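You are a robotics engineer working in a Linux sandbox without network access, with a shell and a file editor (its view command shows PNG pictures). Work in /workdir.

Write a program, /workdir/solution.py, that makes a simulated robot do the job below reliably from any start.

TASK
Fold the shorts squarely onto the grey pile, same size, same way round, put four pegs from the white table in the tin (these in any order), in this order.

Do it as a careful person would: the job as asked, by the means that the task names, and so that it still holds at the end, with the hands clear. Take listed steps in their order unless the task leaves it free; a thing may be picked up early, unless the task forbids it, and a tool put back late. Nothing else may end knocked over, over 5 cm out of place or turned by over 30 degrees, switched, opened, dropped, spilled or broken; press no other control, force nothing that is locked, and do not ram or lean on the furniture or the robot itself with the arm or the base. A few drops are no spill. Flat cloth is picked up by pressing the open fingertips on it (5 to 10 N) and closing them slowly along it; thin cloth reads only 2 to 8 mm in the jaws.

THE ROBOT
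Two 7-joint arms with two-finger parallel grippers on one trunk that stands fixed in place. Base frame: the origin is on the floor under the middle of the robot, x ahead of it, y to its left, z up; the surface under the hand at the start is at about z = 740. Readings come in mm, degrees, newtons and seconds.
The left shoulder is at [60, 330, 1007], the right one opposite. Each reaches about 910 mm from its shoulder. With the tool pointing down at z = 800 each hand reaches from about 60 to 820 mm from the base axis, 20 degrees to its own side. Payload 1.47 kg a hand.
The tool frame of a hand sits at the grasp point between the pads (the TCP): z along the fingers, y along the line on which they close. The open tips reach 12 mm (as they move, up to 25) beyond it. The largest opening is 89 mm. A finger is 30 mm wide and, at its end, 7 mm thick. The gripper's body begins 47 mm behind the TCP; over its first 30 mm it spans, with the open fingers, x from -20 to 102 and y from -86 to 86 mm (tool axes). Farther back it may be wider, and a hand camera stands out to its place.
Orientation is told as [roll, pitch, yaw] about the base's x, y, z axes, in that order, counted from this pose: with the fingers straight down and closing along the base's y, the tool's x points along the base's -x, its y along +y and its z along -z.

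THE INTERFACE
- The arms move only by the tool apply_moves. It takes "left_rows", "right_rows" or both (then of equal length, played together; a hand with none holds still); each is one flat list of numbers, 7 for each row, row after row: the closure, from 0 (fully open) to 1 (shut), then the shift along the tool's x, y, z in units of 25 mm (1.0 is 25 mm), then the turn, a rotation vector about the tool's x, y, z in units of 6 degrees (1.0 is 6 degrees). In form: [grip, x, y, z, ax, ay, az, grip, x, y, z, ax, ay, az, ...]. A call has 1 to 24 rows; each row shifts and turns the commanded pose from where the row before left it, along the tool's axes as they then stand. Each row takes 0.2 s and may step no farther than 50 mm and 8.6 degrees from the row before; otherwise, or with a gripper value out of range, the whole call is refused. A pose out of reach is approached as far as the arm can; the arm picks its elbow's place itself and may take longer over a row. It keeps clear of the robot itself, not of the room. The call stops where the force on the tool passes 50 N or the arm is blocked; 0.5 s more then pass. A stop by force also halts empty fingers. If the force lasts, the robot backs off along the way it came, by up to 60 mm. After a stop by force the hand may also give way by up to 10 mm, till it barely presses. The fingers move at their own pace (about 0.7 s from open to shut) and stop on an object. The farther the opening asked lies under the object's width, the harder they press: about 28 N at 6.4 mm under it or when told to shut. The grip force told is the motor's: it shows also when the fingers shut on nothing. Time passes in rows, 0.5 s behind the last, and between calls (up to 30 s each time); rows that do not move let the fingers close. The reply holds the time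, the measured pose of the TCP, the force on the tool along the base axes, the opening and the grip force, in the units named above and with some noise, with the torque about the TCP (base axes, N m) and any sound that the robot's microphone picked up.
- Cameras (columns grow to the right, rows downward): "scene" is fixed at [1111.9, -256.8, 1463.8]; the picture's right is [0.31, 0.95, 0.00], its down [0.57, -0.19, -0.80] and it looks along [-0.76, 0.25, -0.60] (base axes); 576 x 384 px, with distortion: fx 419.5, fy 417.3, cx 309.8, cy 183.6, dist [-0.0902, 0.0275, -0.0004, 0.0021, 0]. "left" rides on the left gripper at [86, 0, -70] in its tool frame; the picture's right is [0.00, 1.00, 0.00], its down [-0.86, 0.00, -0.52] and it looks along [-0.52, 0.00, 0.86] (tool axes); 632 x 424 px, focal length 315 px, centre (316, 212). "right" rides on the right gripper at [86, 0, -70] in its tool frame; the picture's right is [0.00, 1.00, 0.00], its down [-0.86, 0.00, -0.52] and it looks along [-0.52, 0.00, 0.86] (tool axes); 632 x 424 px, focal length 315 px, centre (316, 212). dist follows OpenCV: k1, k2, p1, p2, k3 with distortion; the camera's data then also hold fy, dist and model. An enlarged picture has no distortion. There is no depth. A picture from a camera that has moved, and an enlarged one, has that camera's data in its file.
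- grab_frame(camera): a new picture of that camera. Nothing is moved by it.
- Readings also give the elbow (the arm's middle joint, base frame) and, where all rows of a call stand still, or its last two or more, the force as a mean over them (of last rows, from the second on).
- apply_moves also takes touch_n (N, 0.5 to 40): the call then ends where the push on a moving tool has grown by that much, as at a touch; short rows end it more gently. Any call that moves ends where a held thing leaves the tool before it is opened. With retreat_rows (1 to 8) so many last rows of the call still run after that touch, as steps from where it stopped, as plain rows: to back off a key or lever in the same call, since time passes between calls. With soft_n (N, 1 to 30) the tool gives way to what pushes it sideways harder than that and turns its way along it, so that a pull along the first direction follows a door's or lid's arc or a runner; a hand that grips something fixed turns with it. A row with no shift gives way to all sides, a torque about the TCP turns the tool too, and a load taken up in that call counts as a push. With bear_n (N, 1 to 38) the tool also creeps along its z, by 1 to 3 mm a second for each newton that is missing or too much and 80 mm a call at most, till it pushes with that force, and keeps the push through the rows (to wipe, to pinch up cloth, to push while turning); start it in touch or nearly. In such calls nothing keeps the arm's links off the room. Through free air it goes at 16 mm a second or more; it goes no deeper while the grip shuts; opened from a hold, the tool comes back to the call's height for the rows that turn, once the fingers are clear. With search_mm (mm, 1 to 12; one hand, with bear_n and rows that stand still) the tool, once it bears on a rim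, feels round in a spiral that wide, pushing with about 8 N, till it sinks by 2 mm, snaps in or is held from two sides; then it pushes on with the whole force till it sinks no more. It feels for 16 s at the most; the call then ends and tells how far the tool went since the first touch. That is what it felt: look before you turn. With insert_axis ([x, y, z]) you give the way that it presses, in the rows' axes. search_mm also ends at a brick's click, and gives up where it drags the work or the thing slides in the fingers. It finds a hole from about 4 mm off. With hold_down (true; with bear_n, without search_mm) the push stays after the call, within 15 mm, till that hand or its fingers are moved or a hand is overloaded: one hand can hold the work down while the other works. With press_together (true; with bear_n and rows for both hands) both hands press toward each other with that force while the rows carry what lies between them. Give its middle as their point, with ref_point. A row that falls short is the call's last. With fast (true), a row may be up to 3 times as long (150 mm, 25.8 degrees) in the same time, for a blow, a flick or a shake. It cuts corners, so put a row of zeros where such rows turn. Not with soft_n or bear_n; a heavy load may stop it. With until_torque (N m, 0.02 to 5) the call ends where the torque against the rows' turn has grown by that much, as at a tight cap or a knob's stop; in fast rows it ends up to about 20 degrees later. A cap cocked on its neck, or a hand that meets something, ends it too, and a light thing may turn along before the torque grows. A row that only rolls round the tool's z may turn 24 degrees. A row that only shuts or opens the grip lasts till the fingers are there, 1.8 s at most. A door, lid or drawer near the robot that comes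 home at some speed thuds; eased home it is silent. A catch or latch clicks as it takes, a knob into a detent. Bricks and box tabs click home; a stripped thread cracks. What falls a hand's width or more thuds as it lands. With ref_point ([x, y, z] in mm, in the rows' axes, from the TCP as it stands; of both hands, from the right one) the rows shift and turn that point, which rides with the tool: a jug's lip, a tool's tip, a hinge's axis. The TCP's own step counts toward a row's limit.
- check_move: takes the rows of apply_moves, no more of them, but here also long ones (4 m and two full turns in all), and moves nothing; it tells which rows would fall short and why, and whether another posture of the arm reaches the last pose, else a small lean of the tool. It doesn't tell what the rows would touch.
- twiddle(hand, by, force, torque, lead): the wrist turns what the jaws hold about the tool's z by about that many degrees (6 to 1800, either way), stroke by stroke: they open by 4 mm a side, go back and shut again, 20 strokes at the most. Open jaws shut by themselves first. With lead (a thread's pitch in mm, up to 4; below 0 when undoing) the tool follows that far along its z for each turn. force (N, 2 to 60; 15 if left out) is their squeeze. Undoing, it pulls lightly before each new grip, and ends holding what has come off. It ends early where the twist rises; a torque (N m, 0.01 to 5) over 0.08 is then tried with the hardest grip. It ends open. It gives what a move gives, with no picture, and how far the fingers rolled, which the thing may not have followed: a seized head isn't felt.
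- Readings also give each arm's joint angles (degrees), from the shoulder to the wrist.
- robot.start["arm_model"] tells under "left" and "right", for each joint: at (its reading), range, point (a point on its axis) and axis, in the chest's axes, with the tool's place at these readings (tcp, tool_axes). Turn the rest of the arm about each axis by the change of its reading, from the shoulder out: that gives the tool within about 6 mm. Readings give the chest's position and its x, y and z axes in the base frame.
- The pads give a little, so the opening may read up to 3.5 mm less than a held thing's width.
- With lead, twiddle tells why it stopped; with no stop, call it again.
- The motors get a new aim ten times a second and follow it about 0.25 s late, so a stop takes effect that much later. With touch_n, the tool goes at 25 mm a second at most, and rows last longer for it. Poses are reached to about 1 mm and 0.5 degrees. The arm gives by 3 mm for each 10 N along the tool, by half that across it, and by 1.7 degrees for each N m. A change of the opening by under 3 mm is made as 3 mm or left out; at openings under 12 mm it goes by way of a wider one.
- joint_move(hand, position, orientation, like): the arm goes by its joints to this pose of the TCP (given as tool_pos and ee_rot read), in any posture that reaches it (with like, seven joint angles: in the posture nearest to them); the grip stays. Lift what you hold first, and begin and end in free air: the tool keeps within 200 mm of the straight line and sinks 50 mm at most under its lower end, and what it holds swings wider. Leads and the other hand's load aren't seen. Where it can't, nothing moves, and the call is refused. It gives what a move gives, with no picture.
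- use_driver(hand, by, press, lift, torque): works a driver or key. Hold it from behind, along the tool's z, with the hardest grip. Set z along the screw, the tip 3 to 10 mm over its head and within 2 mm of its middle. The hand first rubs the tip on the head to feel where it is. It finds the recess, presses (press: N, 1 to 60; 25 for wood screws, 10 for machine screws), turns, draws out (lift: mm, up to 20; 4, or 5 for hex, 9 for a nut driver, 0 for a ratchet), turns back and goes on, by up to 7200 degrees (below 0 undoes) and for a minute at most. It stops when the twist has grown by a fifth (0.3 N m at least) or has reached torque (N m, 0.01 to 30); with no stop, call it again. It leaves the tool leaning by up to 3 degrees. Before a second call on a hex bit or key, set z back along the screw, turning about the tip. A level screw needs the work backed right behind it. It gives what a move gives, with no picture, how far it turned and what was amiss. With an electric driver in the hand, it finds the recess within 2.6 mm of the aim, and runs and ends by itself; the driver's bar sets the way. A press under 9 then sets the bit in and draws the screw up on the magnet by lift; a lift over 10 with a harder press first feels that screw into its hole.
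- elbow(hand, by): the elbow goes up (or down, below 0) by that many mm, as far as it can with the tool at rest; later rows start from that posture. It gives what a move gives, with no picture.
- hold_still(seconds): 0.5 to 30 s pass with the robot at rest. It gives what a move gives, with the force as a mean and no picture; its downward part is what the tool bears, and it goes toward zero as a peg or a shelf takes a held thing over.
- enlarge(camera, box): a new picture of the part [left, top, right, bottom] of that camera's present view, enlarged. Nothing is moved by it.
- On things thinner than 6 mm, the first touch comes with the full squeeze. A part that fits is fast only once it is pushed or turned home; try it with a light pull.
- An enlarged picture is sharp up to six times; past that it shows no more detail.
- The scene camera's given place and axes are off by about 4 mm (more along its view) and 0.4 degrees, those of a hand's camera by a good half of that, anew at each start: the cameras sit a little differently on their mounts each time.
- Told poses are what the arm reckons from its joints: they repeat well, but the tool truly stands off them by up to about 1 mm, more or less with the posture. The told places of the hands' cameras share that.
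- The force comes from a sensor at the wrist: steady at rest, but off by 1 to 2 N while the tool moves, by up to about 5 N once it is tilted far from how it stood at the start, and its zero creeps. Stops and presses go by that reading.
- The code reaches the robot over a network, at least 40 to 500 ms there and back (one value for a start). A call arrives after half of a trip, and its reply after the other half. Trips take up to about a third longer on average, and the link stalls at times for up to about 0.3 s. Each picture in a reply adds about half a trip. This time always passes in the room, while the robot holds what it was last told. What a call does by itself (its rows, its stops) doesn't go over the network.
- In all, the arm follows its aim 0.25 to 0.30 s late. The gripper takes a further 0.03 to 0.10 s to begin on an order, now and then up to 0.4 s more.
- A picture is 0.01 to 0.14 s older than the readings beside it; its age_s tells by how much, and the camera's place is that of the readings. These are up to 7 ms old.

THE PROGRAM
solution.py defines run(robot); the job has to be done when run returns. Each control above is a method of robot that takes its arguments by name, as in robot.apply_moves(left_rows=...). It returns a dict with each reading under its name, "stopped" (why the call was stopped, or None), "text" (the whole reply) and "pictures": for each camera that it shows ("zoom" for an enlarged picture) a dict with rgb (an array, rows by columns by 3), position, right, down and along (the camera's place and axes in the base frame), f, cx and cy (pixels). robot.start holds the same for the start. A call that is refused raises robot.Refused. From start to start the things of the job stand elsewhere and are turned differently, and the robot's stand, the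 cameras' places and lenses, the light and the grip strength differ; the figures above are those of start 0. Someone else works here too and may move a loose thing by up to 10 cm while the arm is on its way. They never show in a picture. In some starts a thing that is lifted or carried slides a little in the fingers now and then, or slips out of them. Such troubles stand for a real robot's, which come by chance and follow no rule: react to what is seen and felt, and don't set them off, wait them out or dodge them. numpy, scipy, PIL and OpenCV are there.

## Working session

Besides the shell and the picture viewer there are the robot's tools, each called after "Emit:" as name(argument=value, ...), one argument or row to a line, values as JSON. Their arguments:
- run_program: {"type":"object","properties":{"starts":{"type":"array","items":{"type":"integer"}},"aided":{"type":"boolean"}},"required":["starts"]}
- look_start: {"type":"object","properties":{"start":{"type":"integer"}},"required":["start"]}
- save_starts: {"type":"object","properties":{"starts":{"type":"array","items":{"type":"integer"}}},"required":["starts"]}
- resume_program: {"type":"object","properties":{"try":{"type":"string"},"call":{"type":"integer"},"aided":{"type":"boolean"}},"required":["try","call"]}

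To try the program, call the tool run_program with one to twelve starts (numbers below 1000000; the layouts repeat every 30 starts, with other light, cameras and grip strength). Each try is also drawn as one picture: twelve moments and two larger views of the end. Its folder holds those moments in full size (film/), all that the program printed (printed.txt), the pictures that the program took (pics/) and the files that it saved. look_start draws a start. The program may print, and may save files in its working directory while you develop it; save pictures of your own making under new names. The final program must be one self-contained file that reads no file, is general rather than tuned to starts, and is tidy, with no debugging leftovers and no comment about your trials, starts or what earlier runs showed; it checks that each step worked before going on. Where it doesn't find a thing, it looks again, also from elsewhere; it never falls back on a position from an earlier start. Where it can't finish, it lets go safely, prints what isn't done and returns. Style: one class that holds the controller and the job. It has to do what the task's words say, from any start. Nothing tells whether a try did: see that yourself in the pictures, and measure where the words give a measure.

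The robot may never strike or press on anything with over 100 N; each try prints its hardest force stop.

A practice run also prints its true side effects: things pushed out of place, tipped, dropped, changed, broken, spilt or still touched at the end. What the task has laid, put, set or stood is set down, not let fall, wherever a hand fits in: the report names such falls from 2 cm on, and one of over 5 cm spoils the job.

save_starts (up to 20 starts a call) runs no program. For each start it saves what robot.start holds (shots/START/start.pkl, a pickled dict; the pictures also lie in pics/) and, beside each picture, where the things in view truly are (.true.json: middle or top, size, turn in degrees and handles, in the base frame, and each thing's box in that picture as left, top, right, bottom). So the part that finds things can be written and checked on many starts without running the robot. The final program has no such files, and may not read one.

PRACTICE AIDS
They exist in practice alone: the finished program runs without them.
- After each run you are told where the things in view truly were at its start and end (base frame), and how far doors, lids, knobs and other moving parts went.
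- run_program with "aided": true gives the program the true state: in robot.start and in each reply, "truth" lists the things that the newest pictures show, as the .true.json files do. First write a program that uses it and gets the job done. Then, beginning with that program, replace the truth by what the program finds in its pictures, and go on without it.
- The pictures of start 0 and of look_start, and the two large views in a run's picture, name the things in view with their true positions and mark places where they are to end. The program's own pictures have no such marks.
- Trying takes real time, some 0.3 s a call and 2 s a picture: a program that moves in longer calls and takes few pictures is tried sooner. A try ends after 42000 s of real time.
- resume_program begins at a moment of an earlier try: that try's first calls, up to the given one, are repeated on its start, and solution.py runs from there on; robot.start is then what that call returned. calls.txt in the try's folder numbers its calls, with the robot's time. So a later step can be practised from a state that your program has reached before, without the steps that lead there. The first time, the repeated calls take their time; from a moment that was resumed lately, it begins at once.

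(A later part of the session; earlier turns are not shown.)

```bash
cd /workdir; cat dev/fake.py dev/kin.py dev/vis.py dev/show.py; python tmp/lay.py; cat tmp/lay.py
```

```text
"""kinematic stand-in for the robot: checks rows and reach, no physics"""
import sys,pickle,json,os,importlib.util,numpy as np
sys.path.insert(0,'/workdir/dev'); sys.path.insert(0,'/workdir/tmp')
from scipy.spatial.transform import Rotation as Rot
from kin import rot,R0,Arm
from lay import things
class Fake:
    class Refused(Exception): pass
    def __init__(s,st):
        s.start=pickle.load(open(f'/workdir/shots/{st}/start.pkl','rb')); s.T=things(st); s.start['truth']=s.T
        s.l={k:v for k,v in s.start.items() if k not in('pictures','truth','arm_model')}
        s.P={h:(np.array(s.l[h+'_tool_pos']),rot(*s.l[h+'_ee_rot'])) for h in('left','right')}
        s.A={h:Arm(s.start,h) for h in s.P}; s.q={h:np.array(s.l[h+'_joint angles']) for h in s.P}
    def out(s,dt,**k):
        s.l=dict(s.l); s.l['time']+=dt
        for h,(p,R) in s.P.items():
            s.l[h+'_tool_pos']=p.tolist(); s.l[h+'_ee_rot']=Rot.from_matrix(R@R0).as_euler('xyz',degrees=True).tolist(); s.l[h+'_joint angles']=s.q[h].tolist()
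        return {**s.l,**k}
    def joint_move(s,hand,position,orientation,like=None):
        s.P[hand]=(np.array(position),rot(*orientation)); s.q[hand],e,a=s.A[hand].ik(*s.P[hand],like,200)
        return s.out(3.5,**({'reach':f'jm {e:.0f} {a:.0f}'} if e>2 else {}))
    def apply_moves(s,left_rows=None,right_rows=None,**k):
        x={}
        for h,rows in(('left',left_rows),('right',right_rows)):
            if not rows: continue
            rows=np.array(rows).reshape(-1,7); n=len(rows); assert n<=24
            for i,r in enumerate(rows):
                f=3 if k.get('fast') else 1
                assert np.linalg.norm(r[1:4])<=2*f and np.linalg.norm(r[4:])*6<=8.6*f,(h,r)
                p,R=s.P[h]; s.P[h]=(p+R@r[1:4]*25,R@Rot.from_rotvec(r[4:]*6,degrees=True).as_matrix())
                s.q[h],e,a=s.A[h].ik(*s.P[h],s.q[h])
                if e>3: x[h+' reach']=f'row {i} off {e:.0f} q={s.q[h].round()}'
            s.l[h+'_finger_gap']=max(4,89*(1-rows[-1,0]))
        return s.out(0.2*n+0.7,**x)
    def grab_frame(s,camera): return {'pictures':{camera:s.start['pictures'][camera]},'truth':s.T}
if __name__=='__main__':
    os.chdir('/workdir/tmp')
    sp=importlib.util.spec_from_file_location('sol','/workdir/solution.py'); m=importlib.util.module_from_spec(sp); sp.loader.exec_module(m)
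    for st in sys.argv[1:]:
        m.run(Fake(int(st))); os.system("grep -E '!!|phi|tilts|^[0-9[][^]]*$' log.txt | sed 's/|.*!!/!!/' | cut -c1-220; tail -n 3 log.txt | grep -o 't=[0-9.]*'")
import numpy as np, pickle
from scipy.spatial.transform import Rotation as Rot
R0 = np.diag([-1.0, 1.0, -1.0])
def rot(roll=0, pitch=0, yaw=0):
    return Rot.from_euler('xyz', [roll, pitch, yaw], degrees=True).as_matrix() @ R0
def rodr(a,t):
    K=np.array([[0,-a[2],a[1]],[a[2],0,-a[0]],[-a[1],a[0],0]])
    return np.eye(3)+np.sin(t)*K+(1-np.cos(t))*K@K
class Arm:
    def __init__(s,start,h):
        m=start['arm_model'][h]; c=np.array(start['chest position'])
        s.q0=np.array(m['at']); s.rng=np.array(m['range']); s.pt=np.array(m['point'])+c; s.ax=np.array(m['axis']); s.ax/=np.linalg.norm(s.ax,axis=1)[:,None]
        s.tcp=np.array(m['tcp'])+c; s.R=np.array(m['tool_axes']).T
    def fk(s,q):
        R=np.eye(3); t=np.zeros(3); P=[];A=[]
        for i in range(7):
            p=R@s.pt[i]+t; a=R@s.ax[i]; P.append(p);A.append(a)
            Q=rodr(a,np.radians(q[i]-s.q0[i])); R=Q@R; t=Q@(t-p)+p
        return R@s.tcp+t, R@s.R, np.array(P), np.array(A)
    def ik(s,p,R,q,it=60,qn=None):
        q=np.array(q,float)
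        for k in range(it):
            x,Q,P,A=s.fk(q)
            e=np.r_[p-x,200*Rot.from_matrix(R@Q.T).as_rotvec()]
            if np.linalg.norm(e)<0.3: break
            J=np.vstack([np.cross(A,x-P).T,200*A.T])
            n=np.linalg.norm(e)
            if n>80: e=e*80/n
            dq=J.T@np.linalg.solve(J@J.T+100*np.eye(6),e)
            q=np.clip(q+np.degrees(dq),s.rng[:,0]+2,s.rng[:,1]-2)
        x,Q,P,A=s.fk(q)
        return q,np.linalg.norm(p-x),np.degrees(Rot.from_matrix(R@Q.T).magnitude())
import pickle, cv2, numpy as np, json
def loadpic(path):
    p=json.load(open(path[:-4]+'.json'))
    p={k:(np.array(v) if isinstance(v,list) else v) for k,v in p.items()}
    p['rgb']=cv2.cvtColor(cv2.imread(path),cv2.COLOR_BGR2RGB)
    return p
def project(p,P):
    d=P-np.asarray(p['position'])
    z=d@np.asarray(p['along']); x=d@np.asarray(p['right'])/z; y=d@np.asarray(p['down'])/z
    if 'dist' in p and p['dist'] is not None:
        k1,k2,p1,p2,k3=p['dist']; r2=x*x+y*y; k=1+r2*(k1+r2*(k2+r2*k3))
        x,y=x*k+2*p1*x*y+p2*(r2+2*x*x), y*k+p1*(r2+2*y*y)+2*p2*x*y
    return p['cx']+p['f']*x, p['cy']+p.get('fy',p['f'])*y, z
def ortho(p,x0,x1,y0,y1,z,res=1.0,grid=True):
    xs=np.arange(x1,x0,-res); ys=np.arange(y1,y0,-res)
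    X,Y=np.meshgrid(xs,ys,indexing='ij')
    u,v,w=project(p,np.stack([X,Y,np.full_like(X,z)],-1))
    u[w<=0]=-1
    im=cv2.remap(p['rgb'],(u-0.5).astype(np.float32),(v-0.5).astype(np.float32),cv2.INTER_CUBIC)
    im=cv2.cvtColor(im,cv2.COLOR_RGB2BGR)
    if grid:
        for x in range(int(np.ceil(x0/50))*50,int(x1),50):
            r=int((x1-x)/res)
            cv2.putText(im,str(x),(2,r+4),0,0.35,(0,0,255),1)
            for y in range(int(np.ceil(y0/50))*50,int(y1),50):
                c=int((y1-y)/res); cv2.drawMarker(im,(c,r),(0,255,255),cv2.MARKER_CROSS,4)
        for y in range(int(np.ceil(y0/100))*100,int(y1),100):
            cv2.putText(im,str(y),(int((y1-y)/res)-12,10),0,0.35,(0,0,255),1)
    return im
import sys,glob,os,pickle; sys.path.insert(0,'/workdir/dev')
from vis import *
# usage: show.py run_prefix names... ; name 'o:x' = ortho
pre=sys.argv[1]; names=[a for a in sys.argv[2:] if '=' not in a]; opt=dict(a.split('=') for a in sys.argv[2:] if '=' in a)
H=int(opt.get('h',300)); Wd=int(H*1.5)
box=[float(v) for v in opt.get('box','200,850,-600,375').split(',')]
dirs=sorted(glob.glob(f'/workdir/runs/{pre}*'),key=lambda d:int(d.split('start')[-1].split('_')[0]))
if 'only' in opt: dirs=[d for d in dirs if d.split('start')[-1] in opt['only'].split(',')]
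rows=[]
for d in dirs:
    row=[]
    for n in names:
        o=n.startswith('o:'); f=f"{d}/{n.split(':')[-1]}.pkl"
        im=np.zeros((H,Wd,3),np.uint8)
        if os.path.exists(f):
            p=pickle.load(open(f,'rb'))[0]
            if o:
                res=max((box[1]-box[0])/H,(box[3]-box[2])/Wd)
                a=ortho(p,*box,float(opt.get('z',750)),res)[:H,:Wd]; im[:a.shape[0],:a.shape[1]]=a
            else: im=cv2.resize(cv2.cvtColor(p['rgb'],cv2.COLOR_RGB2BGR),(Wd,H),interpolation=cv2.INTER_AREA)
        cv2.putText(im,d.split('start')[-1]+' '+n,(30,H-8),0,0.5,(0,255,0),1)
        row.append(im)
    rows.append(row)
if 'cols' in opt:
    c=int(opt['cols']); al=[i for r in rows for i in r]
    while len(al)%c: al.append(al[0]*0)
    rows=[al[i:i+c] for i in range(0,len(al),c)]
cv2.imwrite('/workdir/tmp/a.png',np.vstack([np.hstack(r) for r in rows]))
0 xh=325 yc=20 pile ([631.0, -443.0], -88.0, 764.0) tin (235.0, 357.0, -90.0) pegs(a,dy) [(-27, -239, -95), (79, 342, 18), (32, -461, -148), (68, 414, -116)]
1 xh=325 yc=70 pile None tin (179.0, 403.0, -175.0) pegs(a,dy) [(29, -361, -14), (433, 283, -11), (12, 411, 114), (37, -448, -154)]
2 xh=275 yc=70 pile ([516.0, -395.0], -89.0, 765.0) tin (308.0, 392.0, -173.0) pegs(a,dy) [(19, 351, 174), (39, -441, -177), (27, -357, -1), (179, 351, 144)]
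3 xh=275 yc=120 pile ([516.0, -345.0], -89.0, 765.0) tin (403.0, 407.0, 179.0) pegs(a,dy) [(43, -362, 10), (-2, -596, 142), (123, 349, -155), (5, 393, -78), (6, 393, -78)]
4 xh=325 yc=120 pile ([568.0, -356.0], -88.0, 764.0) tin (235.0, 357.0, -90.0) pegs(a,dy) [(14, -420, 167), (-26, -314, 78), (29, 421, -54), (110, 351, 104)]
5 xh=225 yc=70 pile None tin (235.0, 357.0, -90.0) pegs(a,dy) [(45, -346, -14), (43, -403, -174), (380, 306, 102), (97, 396, -90), (46, -346, -14)]
6 xh=275 yc=120 pile ([531.0, -345.0], -88.0, 765.0) tin (235.0, 357.0, -90.0) pegs(a,dy) [(11, 395, 53), (111, 356, -88), (44, -568, 110), (46, -339, -15)]
7 xh=325 yc=20 pile ([571.0, -456.0], -88.0, 764.0) tin (235.0, 357.0, -90.0) pegs(a,dy) [(103, 412, -2), (45, -458, 175), (47, -380, 7), (106, 334, 7)]
8 xh=275 yc=70 pile ([529.0, -406.0], -90.0, 764.0) tin (235.0, 357.0, -90.0) pegs(a,dy) [(49, -360, -34), (135, 366, -74), (35, -428, 179), (-21, 253, 78)]
9 xh=225 yc=20 pile ([479.0, -458.0], -89.0, 764.0) tin (235.0, 357.0, -90.0) pegs(a,dy) [(82, 345, 8), (45, -333, 3), (17, -438, -178), (72, 422, -34)]
10 xh=275 yc=70 pile ([595.0, -396.0], -86.0, 764.0) tin (235.0, 357.0, -90.0) pegs(a,dy) [(41, -528, 126), (-13, -429, -106), (77, 394, -90), (406, 352, 162)]
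11 xh=375 yc=70 pile None tin None pegs(a,dy) [(-26, 135, 72), (27, -436, 154), (71, 366, 28), (45, -355, 26)]
12 xh=325 yc=120 pile ([570.0, -352.0], -87.0, 764.0) tin (235.0, 390.0, 0.0) pegs(a,dy) [(31, -358, -13), (34, -519, -51), (356, 322, -59), (95, 387, 115)]
13 xh=275 yc=-30 pile ([529.0, -502.0], -91.0, 764.0) tin (235.0, 357.0, -90.0) pegs(a,dy) [(-3, 393, 27), (33, -361, 180), (85, 352, -20), (-13, -497, -62)]
14 xh=225 yc=70 pile None tin (235.0, 357.0, -90.0) pegs(a,dy) [(22, -350, -13), (-14, 387, 98), (14, -531, 45), (68, 335, -178)]
15 xh=275 yc=120 pile None tin (235.0, 357.0, -90.0) pegs(a,dy) [(46, -367, 4), (67, 411, -149), (-31, 406, 80), (40, -484, -125)]
16 xh=375 yc=20 pile ([645.0, -452.0], -90.0, 764.0) tin (237.0, 398.0, -86.0) pegs(a,dy) [(-7, 370, 48), (12, -337, -5), (92, -373, -74), (89, 337, -13)]
17 xh=325 yc=-30 pile None tin (224.0, 391.0, -5.0) pegs(a,dy) [(104, 365, -72), (21, 371, -142), (19, -389, -31), (29, -522, 116)]
18 xh=325 yc=20 pile ([593.0, -451.0], -90.0, 764.0) tin (235.0, 357.0, -90.0) pegs(a,dy) [(33, -490, 78), (50, -365, -7), (78, 414, -157), (-5, 396, 65)]
19 xh=325 yc=20 pile None tin (235.0, 357.0, -90.0) pegs(a,dy) [(53, 387, -92), (112, 388, 89), (51, -352, -16), (33, -437, 150)]
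20 xh=225 yc=120 pile ([492.0, -350.0], -87.0, 764.0) tin (235.0, 357.0, -90.0) pegs(a,dy) [(58, -341, -6), (5, -459, 68), (71, 395, 141), (-25, 197, 75)]
21 xh=325 yc=120 pile ([588.0, -355.0], -87.0, 764.0) tin (235.0, 357.0, -90.0) pegs(a,dy) [(15, 355, -171), (19, -455, 162), (122, 415, 72), (49, -362, -11)]
22 xh=325 yc=170 pile None tin None pegs(a,dy) [(61, 363, -57), (25, -359, -11), (0, 410, 84), (67, -478, 152)]
23 xh=275 yc=-30 pile ([537.0, -493.0], -88.0, 764.0) tin (235.0, 357.0, -90.0) pegs(a,dy) [(38, -343, -11), (395, 320, -60), (-19, 262, 89), (55, -419, -158)]
24 xh=225 yc=170 pile None tin (338.0, 398.0, -79.0) pegs(a,dy) [(215, 390, -97), (33, -400, -165), (138, 388, -157), (-18, -320, -93)]
25 xh=375 yc=-130 pile None tin (235.0, 357.0, -90.0) pegs(a,dy) [(112, 357, 67), (16, -449, -165), (24, 381, -19), (39, -378, 10)]
26 xh=375 yc=20 pile ([616.0, -445.0], -89.0, 765.0) tin (228.0, 390.0, -4.0) pegs(a,dy) [(21, -374, -5), (-18, 378, -75), (34, 365, 75), (45, -475, -167)]
27 xh=225 yc=170 pile ([466.0, -296.0], -89.0, 765.0) tin (309.0, 388.0, 92.0) pegs(a,dy) [(23, -591, -104), (4, -384, 75), (146, 356, 158), (11, 360, 41)]
28 xh=275 yc=120 pile ([559.0, -357.0], -88.0, 764.0) tin (439.0, 392.0, -83.0) pegs(a,dy) [(-12, 396, 56), (75, -485, -175), (183, 398, -8), (41, -370, -19)]
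29 xh=325 yc=70 pile ([634.0, -388.0], -88.0, 764.0) tin (235.0, 357.0, -90.0) pegs(a,dy) [(48, -509, -69), (130, 360, 82), (99, -348, 162), (83, 353, 89)]
import json,pickle,sys
import numpy as np
def things(s):
    th={}
    for c in ['scene','left','right']:
        for t in json.load(open(f'/workdir/shots/{s}/pics/000_{c}.true.json'))['things']:
            th[(t['name'],tuple(t.get('centre',t.get('top'))))]=t
    return list(th.values())
if __name__=='__main__':
  for s in range(30):
    T=things(s)+ (things(s+30) if s<10 else [])
    S=[t for t in T if t['name']=='blue shorts'][0]; xh=S['neck'][0]-480; yc=S['neck'][1]
    P=sorted([t for t in T if t['name']=='folded grey shorts'],key=lambda t:-t['centre'][2])
    tin=[t for t in T if t['name']=='tin']
    pg={tuple(t['centre'][:2]):t['yaw'] for t in T if t['name']=='peg'}
    print(s,f'xh={xh:.0f} yc={yc:.0f}','pile',(P[0]['centre'][:2],P[0]['yaw'],P[0]['centre'][2]) if P else None,'tin',(tin[0]['centre'][0]-xh,tin[0]['centre'][1]-yc,tin[0]['yaw']) if tin else None,'pegs(a,dy)',[(int(k[0]-xh),int(k[1]-yc),int(v)) for k,v in pg.items()])
```

```bash
cd /workdir; cut -c1-330 runs/009_start3/log.txt | head -20; echo; cut -c1-330 runs/009_start2/log.txt; cat shots/0/pics/*scene*.true.json | head -c 3500; ls runs/009_start2
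```

```text
3 {'aF': 330, 'gap2': 65, 'force': 14}
tilts {'left': 0, 'right': 22}
[1] jm t=2.9  | r tip=[ 400 -150  950] f=[0.1, 0.5, 0.2] gap=88.8 gf=0.2 q=[ -1 -33  24 148  29  46 -40]
[2] jm t=6.7  | l tip=[601 361 803] f=[0.3, 0.1, 0.0] gap=88.8 gf=0.1 q=[-40  30  41 109 -26  50  -6]
[3] to t=10.1  | l tip=[601 360 803] f=[0.1, 0.1, 0.1] gap=48.4 gf=0.1 q=[-40  30  41 109 -26  50  -6] | r tip=[304 337 816] f=[-0.4, 0.0, 0.0] gap=48.4 gf=0.0 q=[ 42  49  42  84 -63  45  64] !! right hand out of reach, approached as far as the arm can: row 12 (row 12: the arm would meet the other arm; short by 42.0 mm and 0.0 d
[4] down t=11.3  | l tip=[601 360 784] f=[-0.1, 0.1, 0.1] gap=45.2 gf=0.1 q=[-41  33  42 110 -29  48  -4] | r tip=[304 337 816] f=[-0.4, -0.2, 0.4] gap=45.2 gf=0.0 q=[ 42  49  42  84 -63  45  64] !! right hand out of reach, approached as far as the arm can: row 1 (row 1: the arm would meet the other arm; short by 37.0 mm and 1.0
[5] bear t=12.7  | l tip=[601 360 772] f=[0.4, 0.1, 0.1] gap=45.2 gf=0.0 q=[-40  34  41 110 -30  47  -3] | r tip=[308 341 806] f=[-0.2, -0.3, 0.4] gap=45.2 gf=0.1 q=[ 43  51  41  83 -63  44  64]
[6] close t=15.1  | l tip=[595 342 749] f=[0.1, 0.0, 0.2] gap=0.0 gf=21.0 q=[-37  36  39 112 -32  44   0] | r tip=[327 333 788] f=[-0.5, -0.2, 0.1] gap=0.0 gf=20.1 q=[ 41  52  40  84 -64  42  63]
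[7] up t=18.9  | l tip=[594 120 951] f=[-0.1, 0.0, -0.1] gap=0.0 gf=20.4 q=[-17  27  50  89 -22  73  17] | r tip=[318 119 934] f=[-0.8, 0.0, 0.6] gap=0.0 gf=19.8 q=[ 32 -10  25 144 -41   6  69]
    f0 own_corners=[[275, 438, 745], [275, -197, 746], [755, -79, 746], [754, 315, 750]] neck=[755, 120, 742] top_z=757
[9] flip t=22.5  | l tip=[595 -90 757] f=[0.1, -0.3, -0.3] gap=0.0 gf=21.3 q=[ 18  61  36  64 -34  65  43] | r tip=[323 -81 757] f=[-0.2, -0.2, 0.2] gap=0.0 gf=19.6 q=[ 36   2   7 151  -1  27  90]
    f1 own_corners=[[275, 438, 745], [275, -197, 746], [755, -79, 746], [754, 315, 750]] neck=[755, 120, 742] top_z=757
[13] open t=25.7  | l tip=[ 594 -135  827] f=[0.1, -0.1, -0.1] gap=30.0 gf=0.2 q=[ 27  63  35  45 -31  78  42] | r tip=[ 292 -114  828] f=[-0.1, 0.0, 0.0] gap=30.0 gf=0.0 q=[ 37 -19   7 157   3  42  86]
[14]  t=29.0  | l tip=[ 515  -19 1073] f=[0.0, 0.2, 0.0] gap=88.8 gf=0.0 q=[-28  31  81  85 -20  75 -39] | r tip=[ 514 -339 1043] f=[0.2, -0.3, 0.7] gap=88.8 gf=0.1 q=[ 11  -4  -3 106 -18  82 101]
    f2 own_corners=[[275, 438, 745], [275, -197, 746], [755, -79, 746], [754, 315, 750]] neck=[755, 120, 742] top_z=757
pile [516.0, -345.0, 765.0] -89.0
[18] to2 t=32.0  | l tip=[480  94 795] f=[0.0, 0.3, -0.1] gap=65.2 gf=0.1 q=[-31  31  64 123 -38  49 -34] | r tip=[ 482 -137  796] f=[0.0, -0.1, 0.3] gap=64.3 gf=0.1 q=[ 19  12   6 129  -2  39 116]
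[19] down t=33.8  | l tip=[480  96 751] f=[0.1, 0.0, 0.0] gap=65.2 gf=0.2 q=[-27  36  57 123 -45  45 -30] | r tip=[ 479 -136  750] f=[-0.2, 0.0, 0.3] gap=64.3 gf=0.1 q=[ 20  18   5 130  -3  32 117]
[20] bear t=35.7  | l tip=[482  96 736] f=[-2.0, 3.0, 15.8] gap=66.8 gf=5.5 q=[-25  38  55 123 -47  43 -29] | r tip=[ 481 -135  736] f=[-3.3, -2.1, 15.1] gap=66.8 gf=5.0 q=[ 20  20   5 130  -3  30 117]
[21] close t=49.6  | l tip=[484  94 742] f=[0.2, 0.7, 14.7] gap=7.2 gf=4.9 q=[-25  37  55 123 -46  43 -29] | r tip=[ 483 -134  742] f=[-1.8, -0.9, 13.6] gap=8.0 gf=3.5 q=[ 20  19   5 130  -3  31 117]

2 {}
tilts {'left': 0, 'right': 10}
[1] jm t=3.0  | r tip=[ 400 -150  949] f=[0.0, -0.1, 0.0] gap=88.9 gf=0.0 q=[ -1 -32  24 148  29  46 -40]
[2] jm t=6.9  | l tip=[651 288 803] f=[0.3, 0.0, 0.1] gap=88.9 gf=0.0 q=[-21  36  30  96 -22  54  -3]
[3] to t=10.9  | l tip=[651 288 803] f=[-0.1, -0.2, 0.3] gap=44.4 gf=0.2 q=[-21  36  30  96 -22  54  -2] | r tip=[291 371 791] f=[0.0, 0.1, 0.2] gap=44.4 gf=0.1 q=[ 46  70  59  58 -69  68  53]
[4] down t=12.1  | l tip=[650 287 746] f=[-0.1, -0.5, -0.3] gap=44.4 gf=0.2 q=[-19  41  27  97 -24  48  -1] | r tip=[289 372 748] f=[0.1, 0.5, -0.2] gap=44.4 gf=0.1 q=[ 52  78  58  45 -65  70  48]
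[5] bear t=13.5  | l tip=[651 287 740] f=[-2.5, 0.0, 7.7] gap=45.1 gf=1.0 q=[-19  42  27  97 -24  47  -1] | r tip=[291 373 740] f=[-0.3, -1.8, 6.8] gap=45.1 gf=1.8 q=[ 53  78  57  44 -65  70  47]
[6] close t=15.9  | l tip=[645 271 742] f=[-0.7, 1.0, 7.1] gap=3.1 gf=26.7 q=[-18  41  27  98 -24  47   1] | r tip=[304 361 742] f=[-0.7, 1.0, 7.1] gap=3.1 gf=27.8 q=[ 48  76  57  51 -65  68  48]
[7] up t=19.7  | l tip=[645  71 924] f=[-1.5, 0.2, -0.8] gap=3.1 gf=26.5 q=[25 36 -2 69  1 75  5] | r tip=[ 295   67 1008] f=[1.5, 0.0, -0.7] gap=3.1 gf=27.9 q=[-60  44 132 143 -72  50  83]
    f0 own_corners=[[295, 68, 1009], [275, -245, 744], [755, -126, 745], [747, 68, 926]] neck=[755, 73, 743] top_z=1027
    tin [583.0, 462.0, 762.0] -173.0 0
[9] flip t=23.2  | l tip=[ 637 -121  757] f=[-3.3, -0.7, 0.1] gap=3.1 gf=26.6 q=[38 65 -1 48  1 61 27] | r tip=[ 303 -212  759] f=[3.5, 1.6, 0.1] gap=3.1 gf=27.7 q=[-75  41  95 154 -50  58 110]
    f1 own_corners=[[293, -201, 760], [275, -245, 744], [755, -127, 744], [746, -131, 771]] neck=[754, 58, 760] top_z=782
[13] open t=25.9  | l tip=[ 634 -165  827] f=[0.7, -0.5, 0.4] gap=30.4 gf=0.0 q=[41 61 -1 46  1 60 30] | r tip=[ 270 -244  830] f=[-0.1, -0.1, 0.0] gap=30.1 gf=0.0 q=[-96  54 120 159 -42  76 106]
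[14]  t=28.5  | l tip=[ 514  -68 1073] f=[0.4, -0.6, 0.1] gap=88.5 gf=0.1 q=[ 20  18  20  78   9  74 -53] | r tip=[ 515 -389 1043] f=[0.0, 0.1, 0.3] gap=88.9 gf=0.0 q=[-90  25 107 104 -40  91 111]
    f2 own_corners=[[286, -230, 764], [276, -246, 743], [755, -127, 743], [747, -136, 756]] neck=[754, 58, 759] top_z=764
pile [516.0, -395.0, 765.0] -89.0
[18] to2 t=30.8  | l tip=[480  40 796] f=[0.3, -0.6, 0.5] gap=76.3 gf=0.0 q=[ 21  20  14 118  -7  43 -51] | r tip=[ 481 -184  794] f=[0.1, 0.1, -0.3] gap=75.2 gf=0.0 q=[-53  32  74 130 -42  50 140]
[19] down t=32.5  | l tip=[479  41 750] f=[0.4, -0.2, 0.1] gap=73.5 gf=0.4 q=[ 22  25  13 119  -9  37 -48] | r tip=[ 480 -185  750] f=[-0.1, -0.2, 0.2] gap=75.2 gf=0.0 q=[-46  35  64 131 -49  43 143]
[20] bear t=33.9  | l tip=[480  41 740] f=[1.2, -0.9, 2.6] gap=73.5 gf=1.2 q=[ 22  26  13 119 -10  35 -48] | r tip=[ 480 -185  737] f=[-1.2, -0.9, 5.6] gap=75.6 gf=1.5 q=[-44  36  62 131 -51  42 145]
[21] close t=39.4  | l tip=[482  39 746] f=[1.3, -2.0, 8.2] gap=8.8 gf=19.0 q=[ 22  26  13 119 -10  36 -48] | r tip=[ 481 -183  745] f=[-1.6, 1.1, 8.6] gap=10.8 gf=25.5 q=[-44  35  63 131 -49  42 144]
[24] lift t=42.4  | l tip=[ 482   39 1054] f=[0.1, -1.1, -1.9] gap=8.0 gf=17.3 q=[ 19   8  17  89  -2  84 -54] | r tip=[ 480 -185 1056] f=[0.3, 0.9, -1.3] gap=10.1 gf=24.3 q=[-77  26 112 104 -24  87 129]
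    h0 own_corners=[[449, -227, 887], [475, -241, 874], [505, -118, 807], [537, -134, 822]] neck=[533, 57, 821] top_z=1087
phi 0
[26] over t=46.7  | l tip=[ 640 -256 1037] f=[1.9, -3.5, -1.6] gap=8.0 gf=17.1 q=[ 39  49  16  47 -16  46 -37] | r tip=[ 643 -489 1043] f=[-0.1, 3.1, -0.5] gap=10.1 gf=24.0 q=[-51  45  71  60 -42  99  94]
    h1 own_corners=[[610, -528, 873], [647, -540, 860], [645, -409, 798], [672, -423, 810]] neck=[706, -253, 822] top_z=1078
[28] lay1 t=49.1  | l tip=[ 527 -252  894] f=[0.8, -3.1, -0.8] gap=8.0 gf=16.9 q=[ 44  53  15  51 -14  63 -32] | r tip=[ 529 -492  895] f=[-0.7, 2.7, -0.3] gap=10.1 gf=24.4 q=[-91  41  87 113 -44  71 102]
    h2 own_corners=[[562, -531, 773], [597, -539, 776], [650, -411, 773], [675, -425, 778]] neck=[658, -233, 785] top_z=929
[30] lay2 t=51.3  | l tip=[ 413 -267  794] f=[1.3, -1.7, 0.9] gap=8.0 gf=16.9 q=[ 51  57  15  57 -14  68 -24] | r tip=[ 416 -492  794] f=[0.9, 0.9, 0.1] gap=10.1 gf=24.8 q=[-114   43   90  140  -56   56  104]
    h3 own_corners=[[562, -531, 773], [587, -538, 789], [649, -412, 774], [654, -433, 788]] neck=[647, -238, 793] top_z=825
[32] open t=53.7  | l tip=[ 347 -266  874] f=[0.3, -0.2, 0.0] gap=32.5 gf=0.0 q=[ 54  44  17  66 -13  71 -18] | r tip=[ 350 -493  873] f=[-0.1, -0.2, 0.2] gap=32.5 gf=0.0 q=[-140   50  117  147  -47   70   98]
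[33] away t=57.0  | l tip=[451  98 947] f=[0.1, -0.1, 0.0] gap=32.5 gf=0.1 q=[ 26  -3   5 119   0  64 -15] | r tip=[ 506 -387 1093] f=[-0.1, 0.2, -0.1] gap=88.9 gf=0.1 q=[-112   12  121   99  -28   91  101]
    e3 own_corners=[[562, -531, 773], [588, -538, 788], [649, -412, 774], [655, -433, 788]] neck=[646, -237, 793] top_z=802
    tin [583.0, 462.0, 762.0] -173.0 0
{"time_s": 0.0, "things": [{"name": "blue shorts", "centre": [563.0, 20.0, 742.0], "corners": [[325.0, 338.0, 745.0], [325.0, -298.0, 745.0], [805.0, -179.0, 746.0], [804.0, 215.0, 750.0]], "top_z": 757.0, "own_corners": [[325.0, 338.0, 745.0], [325.0, -298.0, 745.0], [805.0, -179.0, 746.0], [804.0, 215.0, 750.0]], "lies_open": 1.0, "neck": [805.0, 20.0, 742.0], "box": [193, 184, 493, 397]}, {"name": "peg", "centre": [298.0, -219.0, 748.0], "size": [72.0, 18.0, 16.0], "yaw": -95.0, "tilt": 0, "foot_top_z": [740.0, 756.0], "box": [208, 213, 237, 225]}, {"name": "peg tin", "top": [560.0, 377.0, 744.0], "size": [114.0, 114.0], "yaw": -90.0}, {"name": "peg", "centre": [404.0, 362.0, 748.0], "size": [72.0, 18.0, 16.0], "yaw": 18.0, "tilt": 0, "foot_top_z": [740.0, 756.0], "box": [432, 190, 458, 209]}, {"name": "peg", "centre": [357.0, -441.0, 748.0], "size": [72.0, 18.0, 16.0], "yaw": -148.0, "tilt": 0, "foot_top_z": [740.0, 756.0], "box": [122, 242, 144, 264]}, {"name": "peg", "centre": [393.0, 434.0, 748.0], "size": [72.0, 18.0, 16.0], "yaw": -116.0, "tilt": 0, "foot_top_z": [740.0, 756.0], "box": [451, 187, 478, 197]}, {"name": "tin", "centre": [560.0, 377.0, 763.0], "size": [120.0, 120.0, 45.0], "yaw": -90.0, "tilt": 0, "foot_top_z": [740.0, 786.0], "box": [451, 206, 523, 260]}, {"name": "folded grey shorts", "centre": [631.0, -443.0, 764.0], "size": [317.0, 278.0, 16.0], "yaw": -88.0, "tilt": 0, "foot_top_z":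 [756.0, 772.0], "box": [38, 274, 229, 397]}, {"name": "folded grey shorts", "centre": [636.0, -437.0, 748.0], "size": [317.0, 278.0, 16.0], "yaw": -91.0, "tilt": 0, "foot_top_z": [740.0, 756.0], "box": [89, 283, 229, 397]}]}calls.txt
cl.pkl
cr.pkl
e1.pkl
e3.pkl
f0.pkl
f1.pkl
f2.pkl
f3.pkl
f4.pkl
film
film.png
gl.pkl
gr.pkl
h0.pkl
h1.pkl
h2.pkl
h3.pkl
log.txt
pics
printed.txt
solution.py
```

```bash
cd /workdir; python dev/show.py 009 f3 f4 e1 e3 only=2,28,17,26 h=300
```

```text
(no output)
```

View /workdir/tmp/a.png

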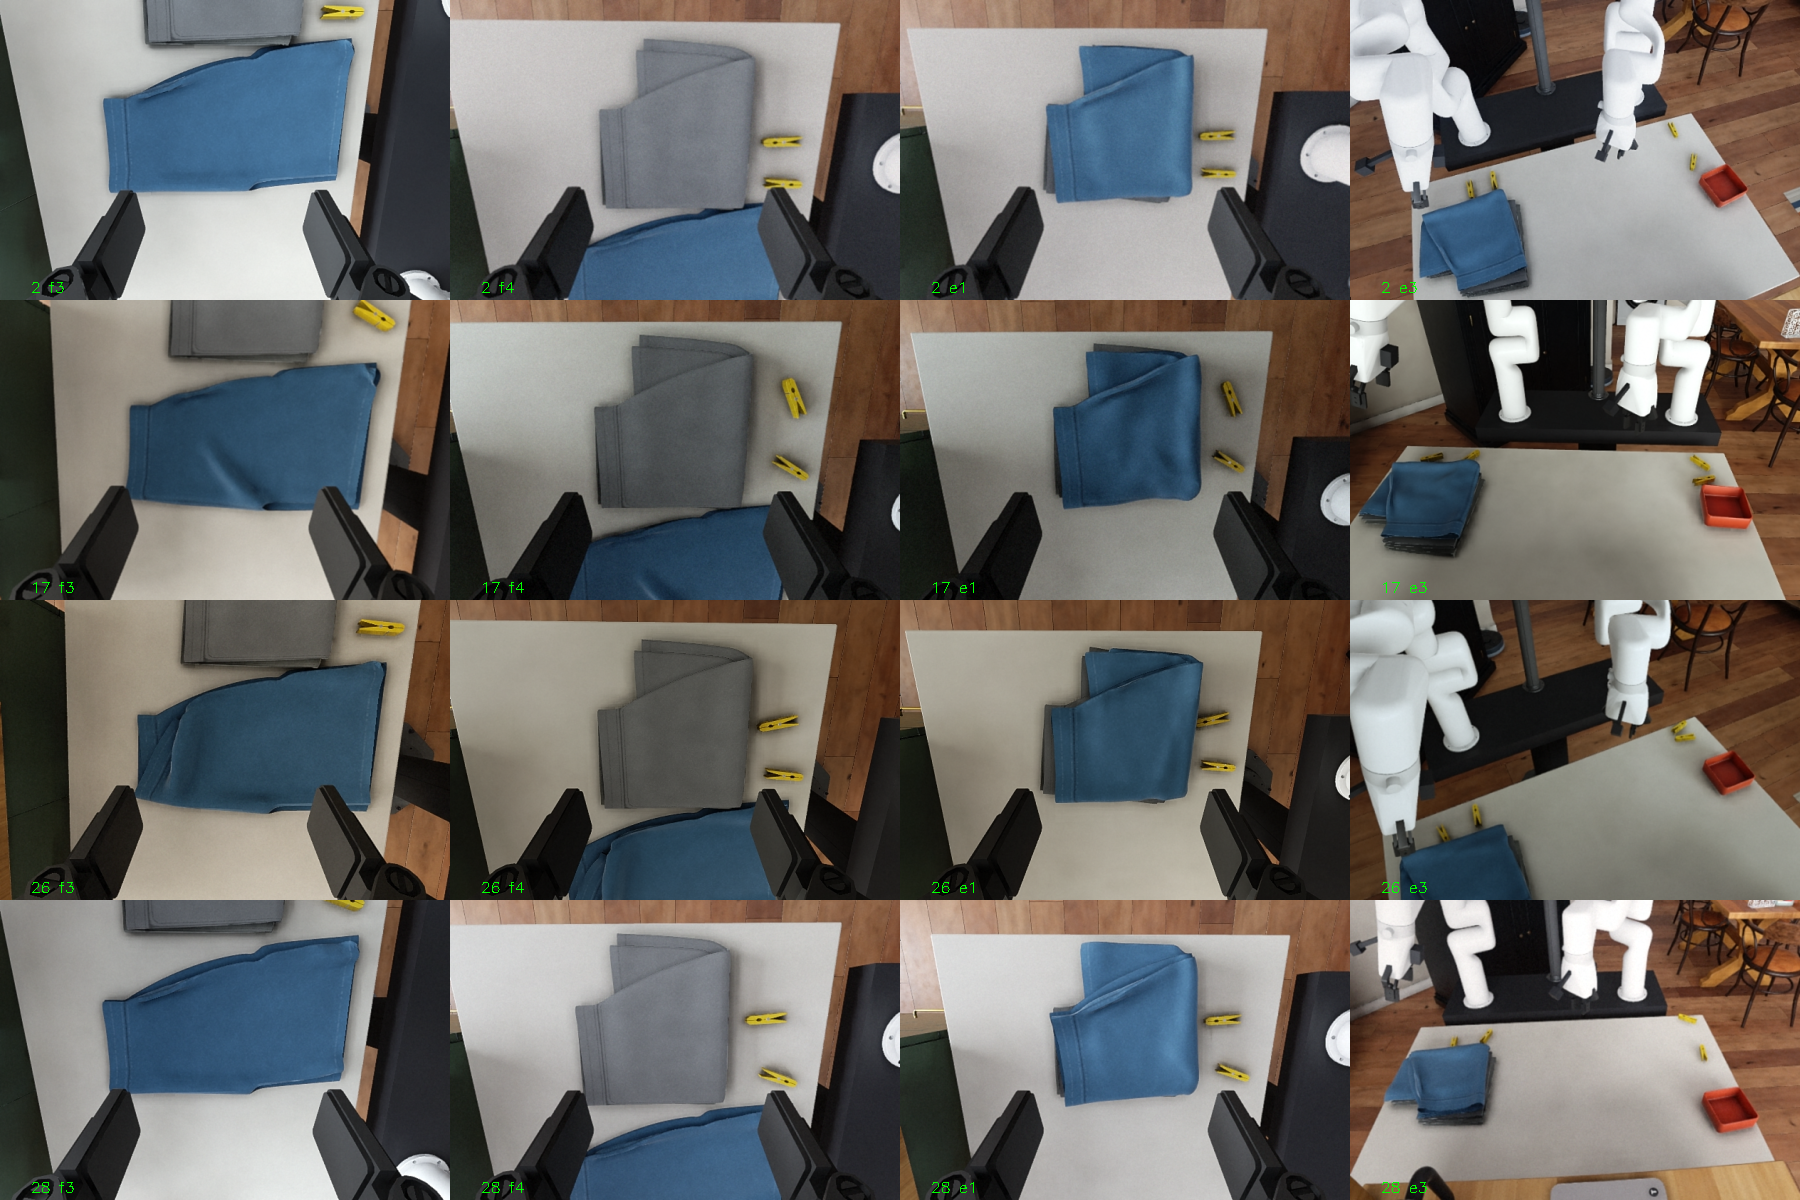

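View /workdir/runs/009_start28/film.png

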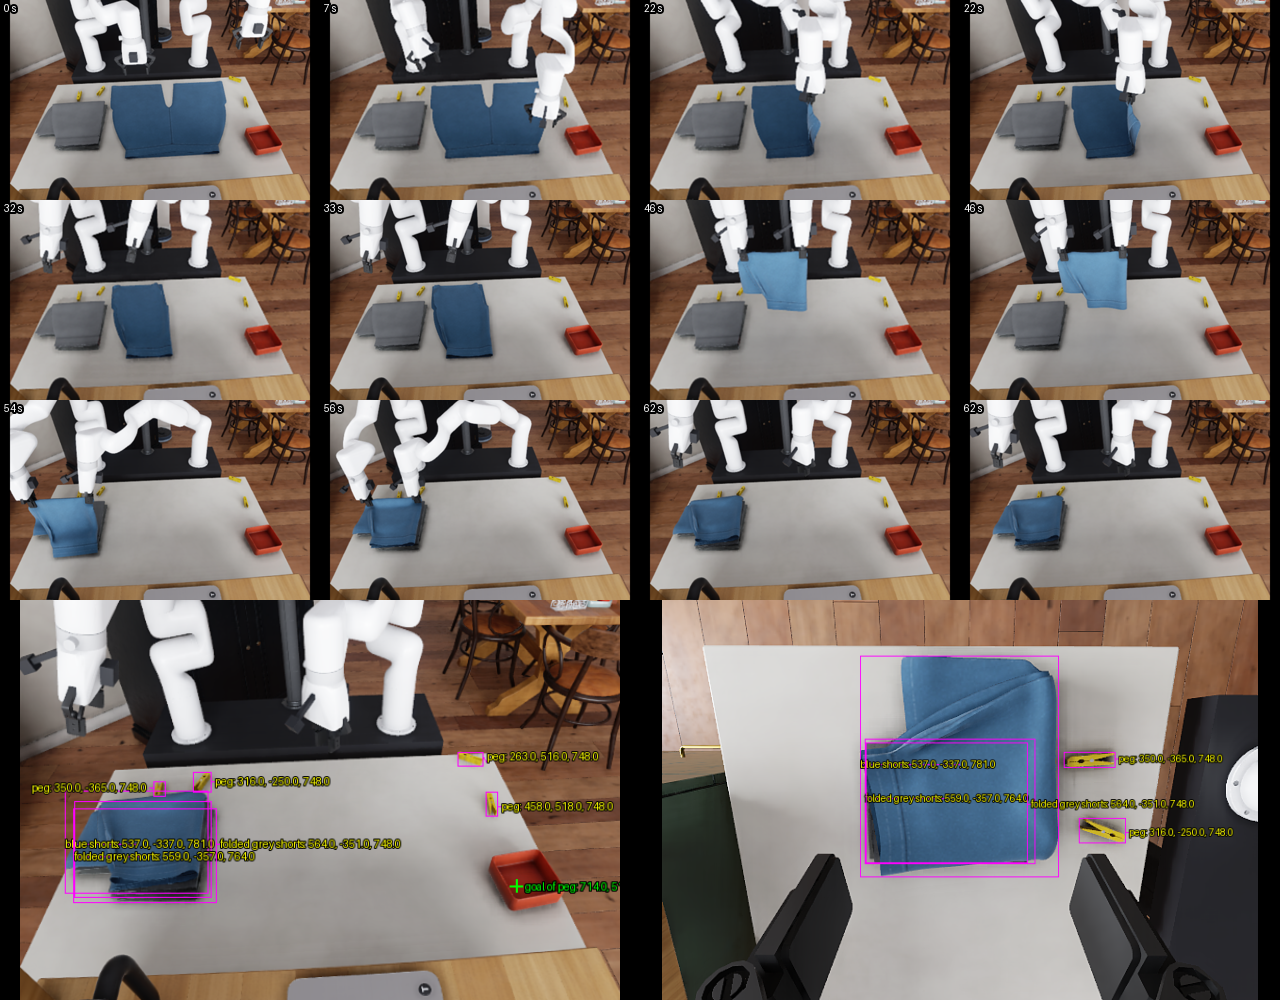

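```bash
cd /workdir; python dev/show.py 008 t1 t3 o:t2 only=23,35 h=380 box=150,900,-450,600 z=745; for s in 23 35; do cut -c1-250 runs/008_start$s/log.txt | sed 's/gf=[0-9.]* q=\[[^]]*\]//g'; done; for d in 009_start{3,12,16,27,33,28} 007_start{12,16,27,3}; do echo $d; grep -m1 tilts runs/$d/log.txt; grep -m1 '\] to ' runs/$d/log.txt | sed 's/f=\[[^]]*\] gap=[0-9.]* gf=[0-9.]*//g; s/right hand out of reach, approached as far as the arm can//' | cut -c1-240; done
```

```text
23 {'tin': 'roll'}
[1] jm t=3.6  | r tip=[424  40 783] f=[0.1, -0.1, -0.2] gap=88.8 
[2] jm t=7.6  | l tip=[480 269 832] f=[0.2, 0.2, 0.1] gap=88.8 
[3] grip t=9.5  | l tip=[480 268 762] f=[-0.1, 0.0, 0.0] gap=2.8  | r tip=[425  39 746] f=[0.0, 0.4, -0.2] gap=44.8 
[4] hold t=11.7  | r tip=[433  47 738] f=[1.2, -1.8, 21.5] gap=47.6 
[5]  t=13.1  | l tip=[480 268 803] f=[0.2, -0.4, -1.2] gap=2.8 
[6] pull t=14.4  | l tip=[480 274 801] f=[-0.1, -2.6, -1.5] gap=2.8 
[7] pull t=15.3  | l tip=[480 279 802] f=[-0.5, -6.7, -2.7] gap=3.1 
[8] pull t=16.2  | l tip=[480 286 801] f=[-0.4, -11.6, -3.3] gap=3.1 
[9] wig t=17.4  | l tip=[480 293 801] f=[-0.5, -12.1, -3.6] gap=3.1 
[10] wig t=19.6  | l tip=[482 286 800] f=[-0.1, 0.2, -0.7] gap=2.8 
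[11] pull t=20.5  | l tip=[481 285 799] f=[-0.1, 0.3, -0.4] gap=2.8 
[12] pull t=21.3  | l tip=[480 293 798] f=[-0.1, -0.2, -0.4] gap=2.8 
[13] pull t=22.2  | l tip=[480 299 799] f=[0.0, 0.0, -0.7] gap=2.8 
[14] pull t=23.2  | l tip=[481 307 799] f=[0.2, 0.2, -0.6] gap=2.8 
    t1 own_corners=[[292, 278, 742], [277, -341, 744], [734, -213, 745], [740, 177, 750]] neck=[737, -15, 742] top_z=769
    tin [511.0, 357.0, 830.0] -90.0 30
[16] back t=25.7  | l tip=[480 297 763] f=[0.3, 0.0, -0.1] gap=24.1 
[17]  t=27.0 stopped in row 3 (right hand): the held thing left the tool; the commanded pose is now the measured one | l tip=[425 290 849] f=[-0.1, 0.1, -0.2] gap=88.8  | r tip=[428  45 769] f=[0.2, -0.1, 0.4] ga
    t2 own_corners=[[290, 280, 742], [277, -341, 744], [734, -213, 745], [740, 177, 750]] neck=[738, -15, 742] top_z=769
    tin [509.0, 355.0, 762.0] -90.0 0
35 {'tin': 'toward'}
[1] jm t=3.9  | r tip=[375 141 783] f=[0.0, 0.2, 0.1] gap=88.8 
[2] jm t=10.6  | l tip=[402 437 833] f=[0.5, 0.2, 0.4] gap=88.8 
[3] grip t=12.7  | l tip=[402 437 762] f=[0.3, -0.2, 0.4] gap=2.9  | r tip=[374 140 746] f=[0.4, 0.0, 0.2] gap=44.9 
[4] hold t=14.9  | r tip=[381 149 740] f=[-1.1, -3.9, 24.8] gap=47.3 
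[5] tip t=17.9  | l tip=[409 351 810] f=[-2.4, 15.8, 16.5] gap=2.9  !! left hand out of reach, approached as far as the arm can: row 12 (row 12: the arm would meet the other arm; short by 6.0 mm and 4.0 degrees)
[6] pull t=18.8  | l tip=[410 351 810] f=[-2.8, 17.0, 18.9] gap=2.9  !! left hand out of reach, approached as far as the arm can: row 1 (row 1: the arm would meet the other arm; short by 5.0 mm and 4.0 degrees)
[7] pull t=19.6  | l tip=[410 351 810] f=[-3.2, 16.8, 18.9] gap=2.9  !! left hand out of reach, approached as far as the arm can: row 1 (row 1: the arm would meet the other arm; short by 5.0 mm and 4.0 degrees)
[8] pull t=20.5  | l tip=[410 351 810] f=[-3.1, 16.8, 19.1] gap=2.9  !! left hand out of reach, approached as far as the arm can: row 1 (row 1: the arm would meet the other arm; short by 7.0 mm and 4.0 degrees)
[9] pull t=21.3  | l tip=[410 351 810] f=[-3.0, 17.0, 18.8] gap=2.9  !! left hand out of reach, approached as far as the arm can: row 1 (row 1: the arm would meet the other arm; short by 10.0 mm and 4.0 degrees)
[10] pull t=22.2  | l tip=[410 351 810] f=[-2.9, 16.9, 19.0] gap=2.9  !! left hand out of reach, approached as far as the arm can: row 1 (row 1: the arm would meet the other arm; short by 13.0 mm and 4.0 degrees
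[11] pull t=23.0  | l tip=[410 351 810] f=[-3.0, 16.9, 18.9] gap=2.9  !! left hand out of reach, approached as far as the arm can: row 1 (row 1: the arm would meet the other arm; short by 16.0 mm and 4.0 degrees
[12] pull t=23.9  | l tip=[410 351 810] f=[-3.0, 16.8, 18.8] gap=2.9  !! left hand out of reach, approached as far as the arm can: row 1 (row 1: the arm would meet the other arm; short by 19.0 mm and 4.0 degrees
[13] pull t=24.9  | l tip=[395 393 804] f=[-0.4, -2.5, -0.2] gap=2.9 
    t1 own_corners=[[227, 373, 743], [226, -246, 744], [684, -112, 745], [690, 266, 750]] neck=[684, 81, 742] top_z=765
    tin [454.0, 401.0, 805.0] -92.0 46
[15] back t=28.7  | l tip=[399 471 764] f=[0.3, -0.2, 0.0] gap=24.0 
[16]  t=31.4 stopped in row 10 (right hand): the held thing left the tool; the commanded pose is now the measured one | l tip=[383 413 826] f=[0.3, 0.2, 0.1] gap=73.7  | r tip=[378 146 752] f=[0.1, 0.2, 0.2] gap=
    t2 own_corners=[[230, 380, 742], [226, -244, 744], [683, -113, 745], [690, 271, 750]] neck=[685, 81, 742] top_z=764
    tin [460.0, 452.0, 762.0] -90.0 0
009_start3
tilts {'left': 0, 'right': 22}
[3] to t=10.1  | l tip=[601 360 803]  q=[-40  30  41 109 -26  50  -6] | r tip=[304 337 816]  q=[ 42  49  42  84 -63  45  64] !! : row 12 (row 12: the arm would meet the other arm; short by 42.0 mm and 0.0 degrees)
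009_start12
tilts {'left': 0, 'right': 26}
[3] to t=10.1  | l tip=[771 308 803]  q=[  1  63   1  43  -1  74 -18] | r tip=[352 293 829]  q=[ 36  41  37  95 -60  35  62] !! : row 11 (row 11: the arm would meet the other arm; short by 43.0 mm and 1.0 degrees)
009_start16
tilts {'left': 0, 'right': 6}
[3] to t=10.1  | l tip=[751 238 803]  q=[  8  56   0  55   0  69 -12] | r tip=[393 214 829]  q=[ 26  39  41  94 -39  46  38] !! : row 9 (row 9: the arm would meet the other arm; short by 21.0 mm and 0.0 degrees)
009_start27
tilts {'left': 0, 'right': 38}
[3] to t=10.9  | l tip=[643 370 803]  q=[-22  32  22  98 -15  52 -14] | r tip=[283 296 838]  q=[-87 -30 156 110 -29  12  58] !! : row 11 (row 11: the arm would meet the other arm; short by 47.0 mm and 2.0 degrees)
009_start33
tilts {'left': 0, 'right': 22}
[3] to t=10.0  | l tip=[650 339 803]  q=[-21  34  24  97 -17  53 -10] | r tip=[309 322 819]  q=[ 40  47  42  88 -62  44  64] !! : row 11 (row 11: the arm would meet the other arm; short by 12.0 mm and 0.0 degrees)
009_start28
tilts {'left': 0, 'right': 22}
[3] to t=10.8  | l tip=[651 338 803]  q=[-21  34  25  96 -17  53 -10] | r tip=[308 321 821]  q=[ 39  47  42  89 -62  44  64] !! : row 11 (row 11: the arm would meet the other arm; short by 13.0 mm and 0.0 degrees)
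007_start12
tilts {'left': 0, 'right': 26}
[3] to t=10.1  | l tip=[701 338 803]  q=[-15  43  20  80 -16  59  -7] | r tip=[341 421 794]  q=[ 56  67  34  54 -62  47  56]
007_start16
tilts {'left': 0, 'right': 6}
[3] to t=10.8  | l tip=[650 272 803]  q=[-16  35  27  96 -19  54   2] | r tip=[395 318 794]  q=[ 46  61  34  57 -38  60  34]
007_start27
tilts {'left': 0, 'right': 26}
[3] to t=9.4  | l tip=[551 410 803]  q=[-56  24  49 120 -25  46  -6] | r tip=[260 376 813]  q=[ 56  46  22  87 -33  23  20] !! : row 13 (row 13: the arm would meet the other arm; short by 43.0 mm and 1.0 degrees)
007_start3
tilts {'left': 0, 'right': 18}
[3] to t=9.2  | l tip=[532 381 803]  q=[ -5  12  -2 126   0  41 -21] | r tip=[288 411 794]  q=[ 58  60  26  62 -30  40  12]
```

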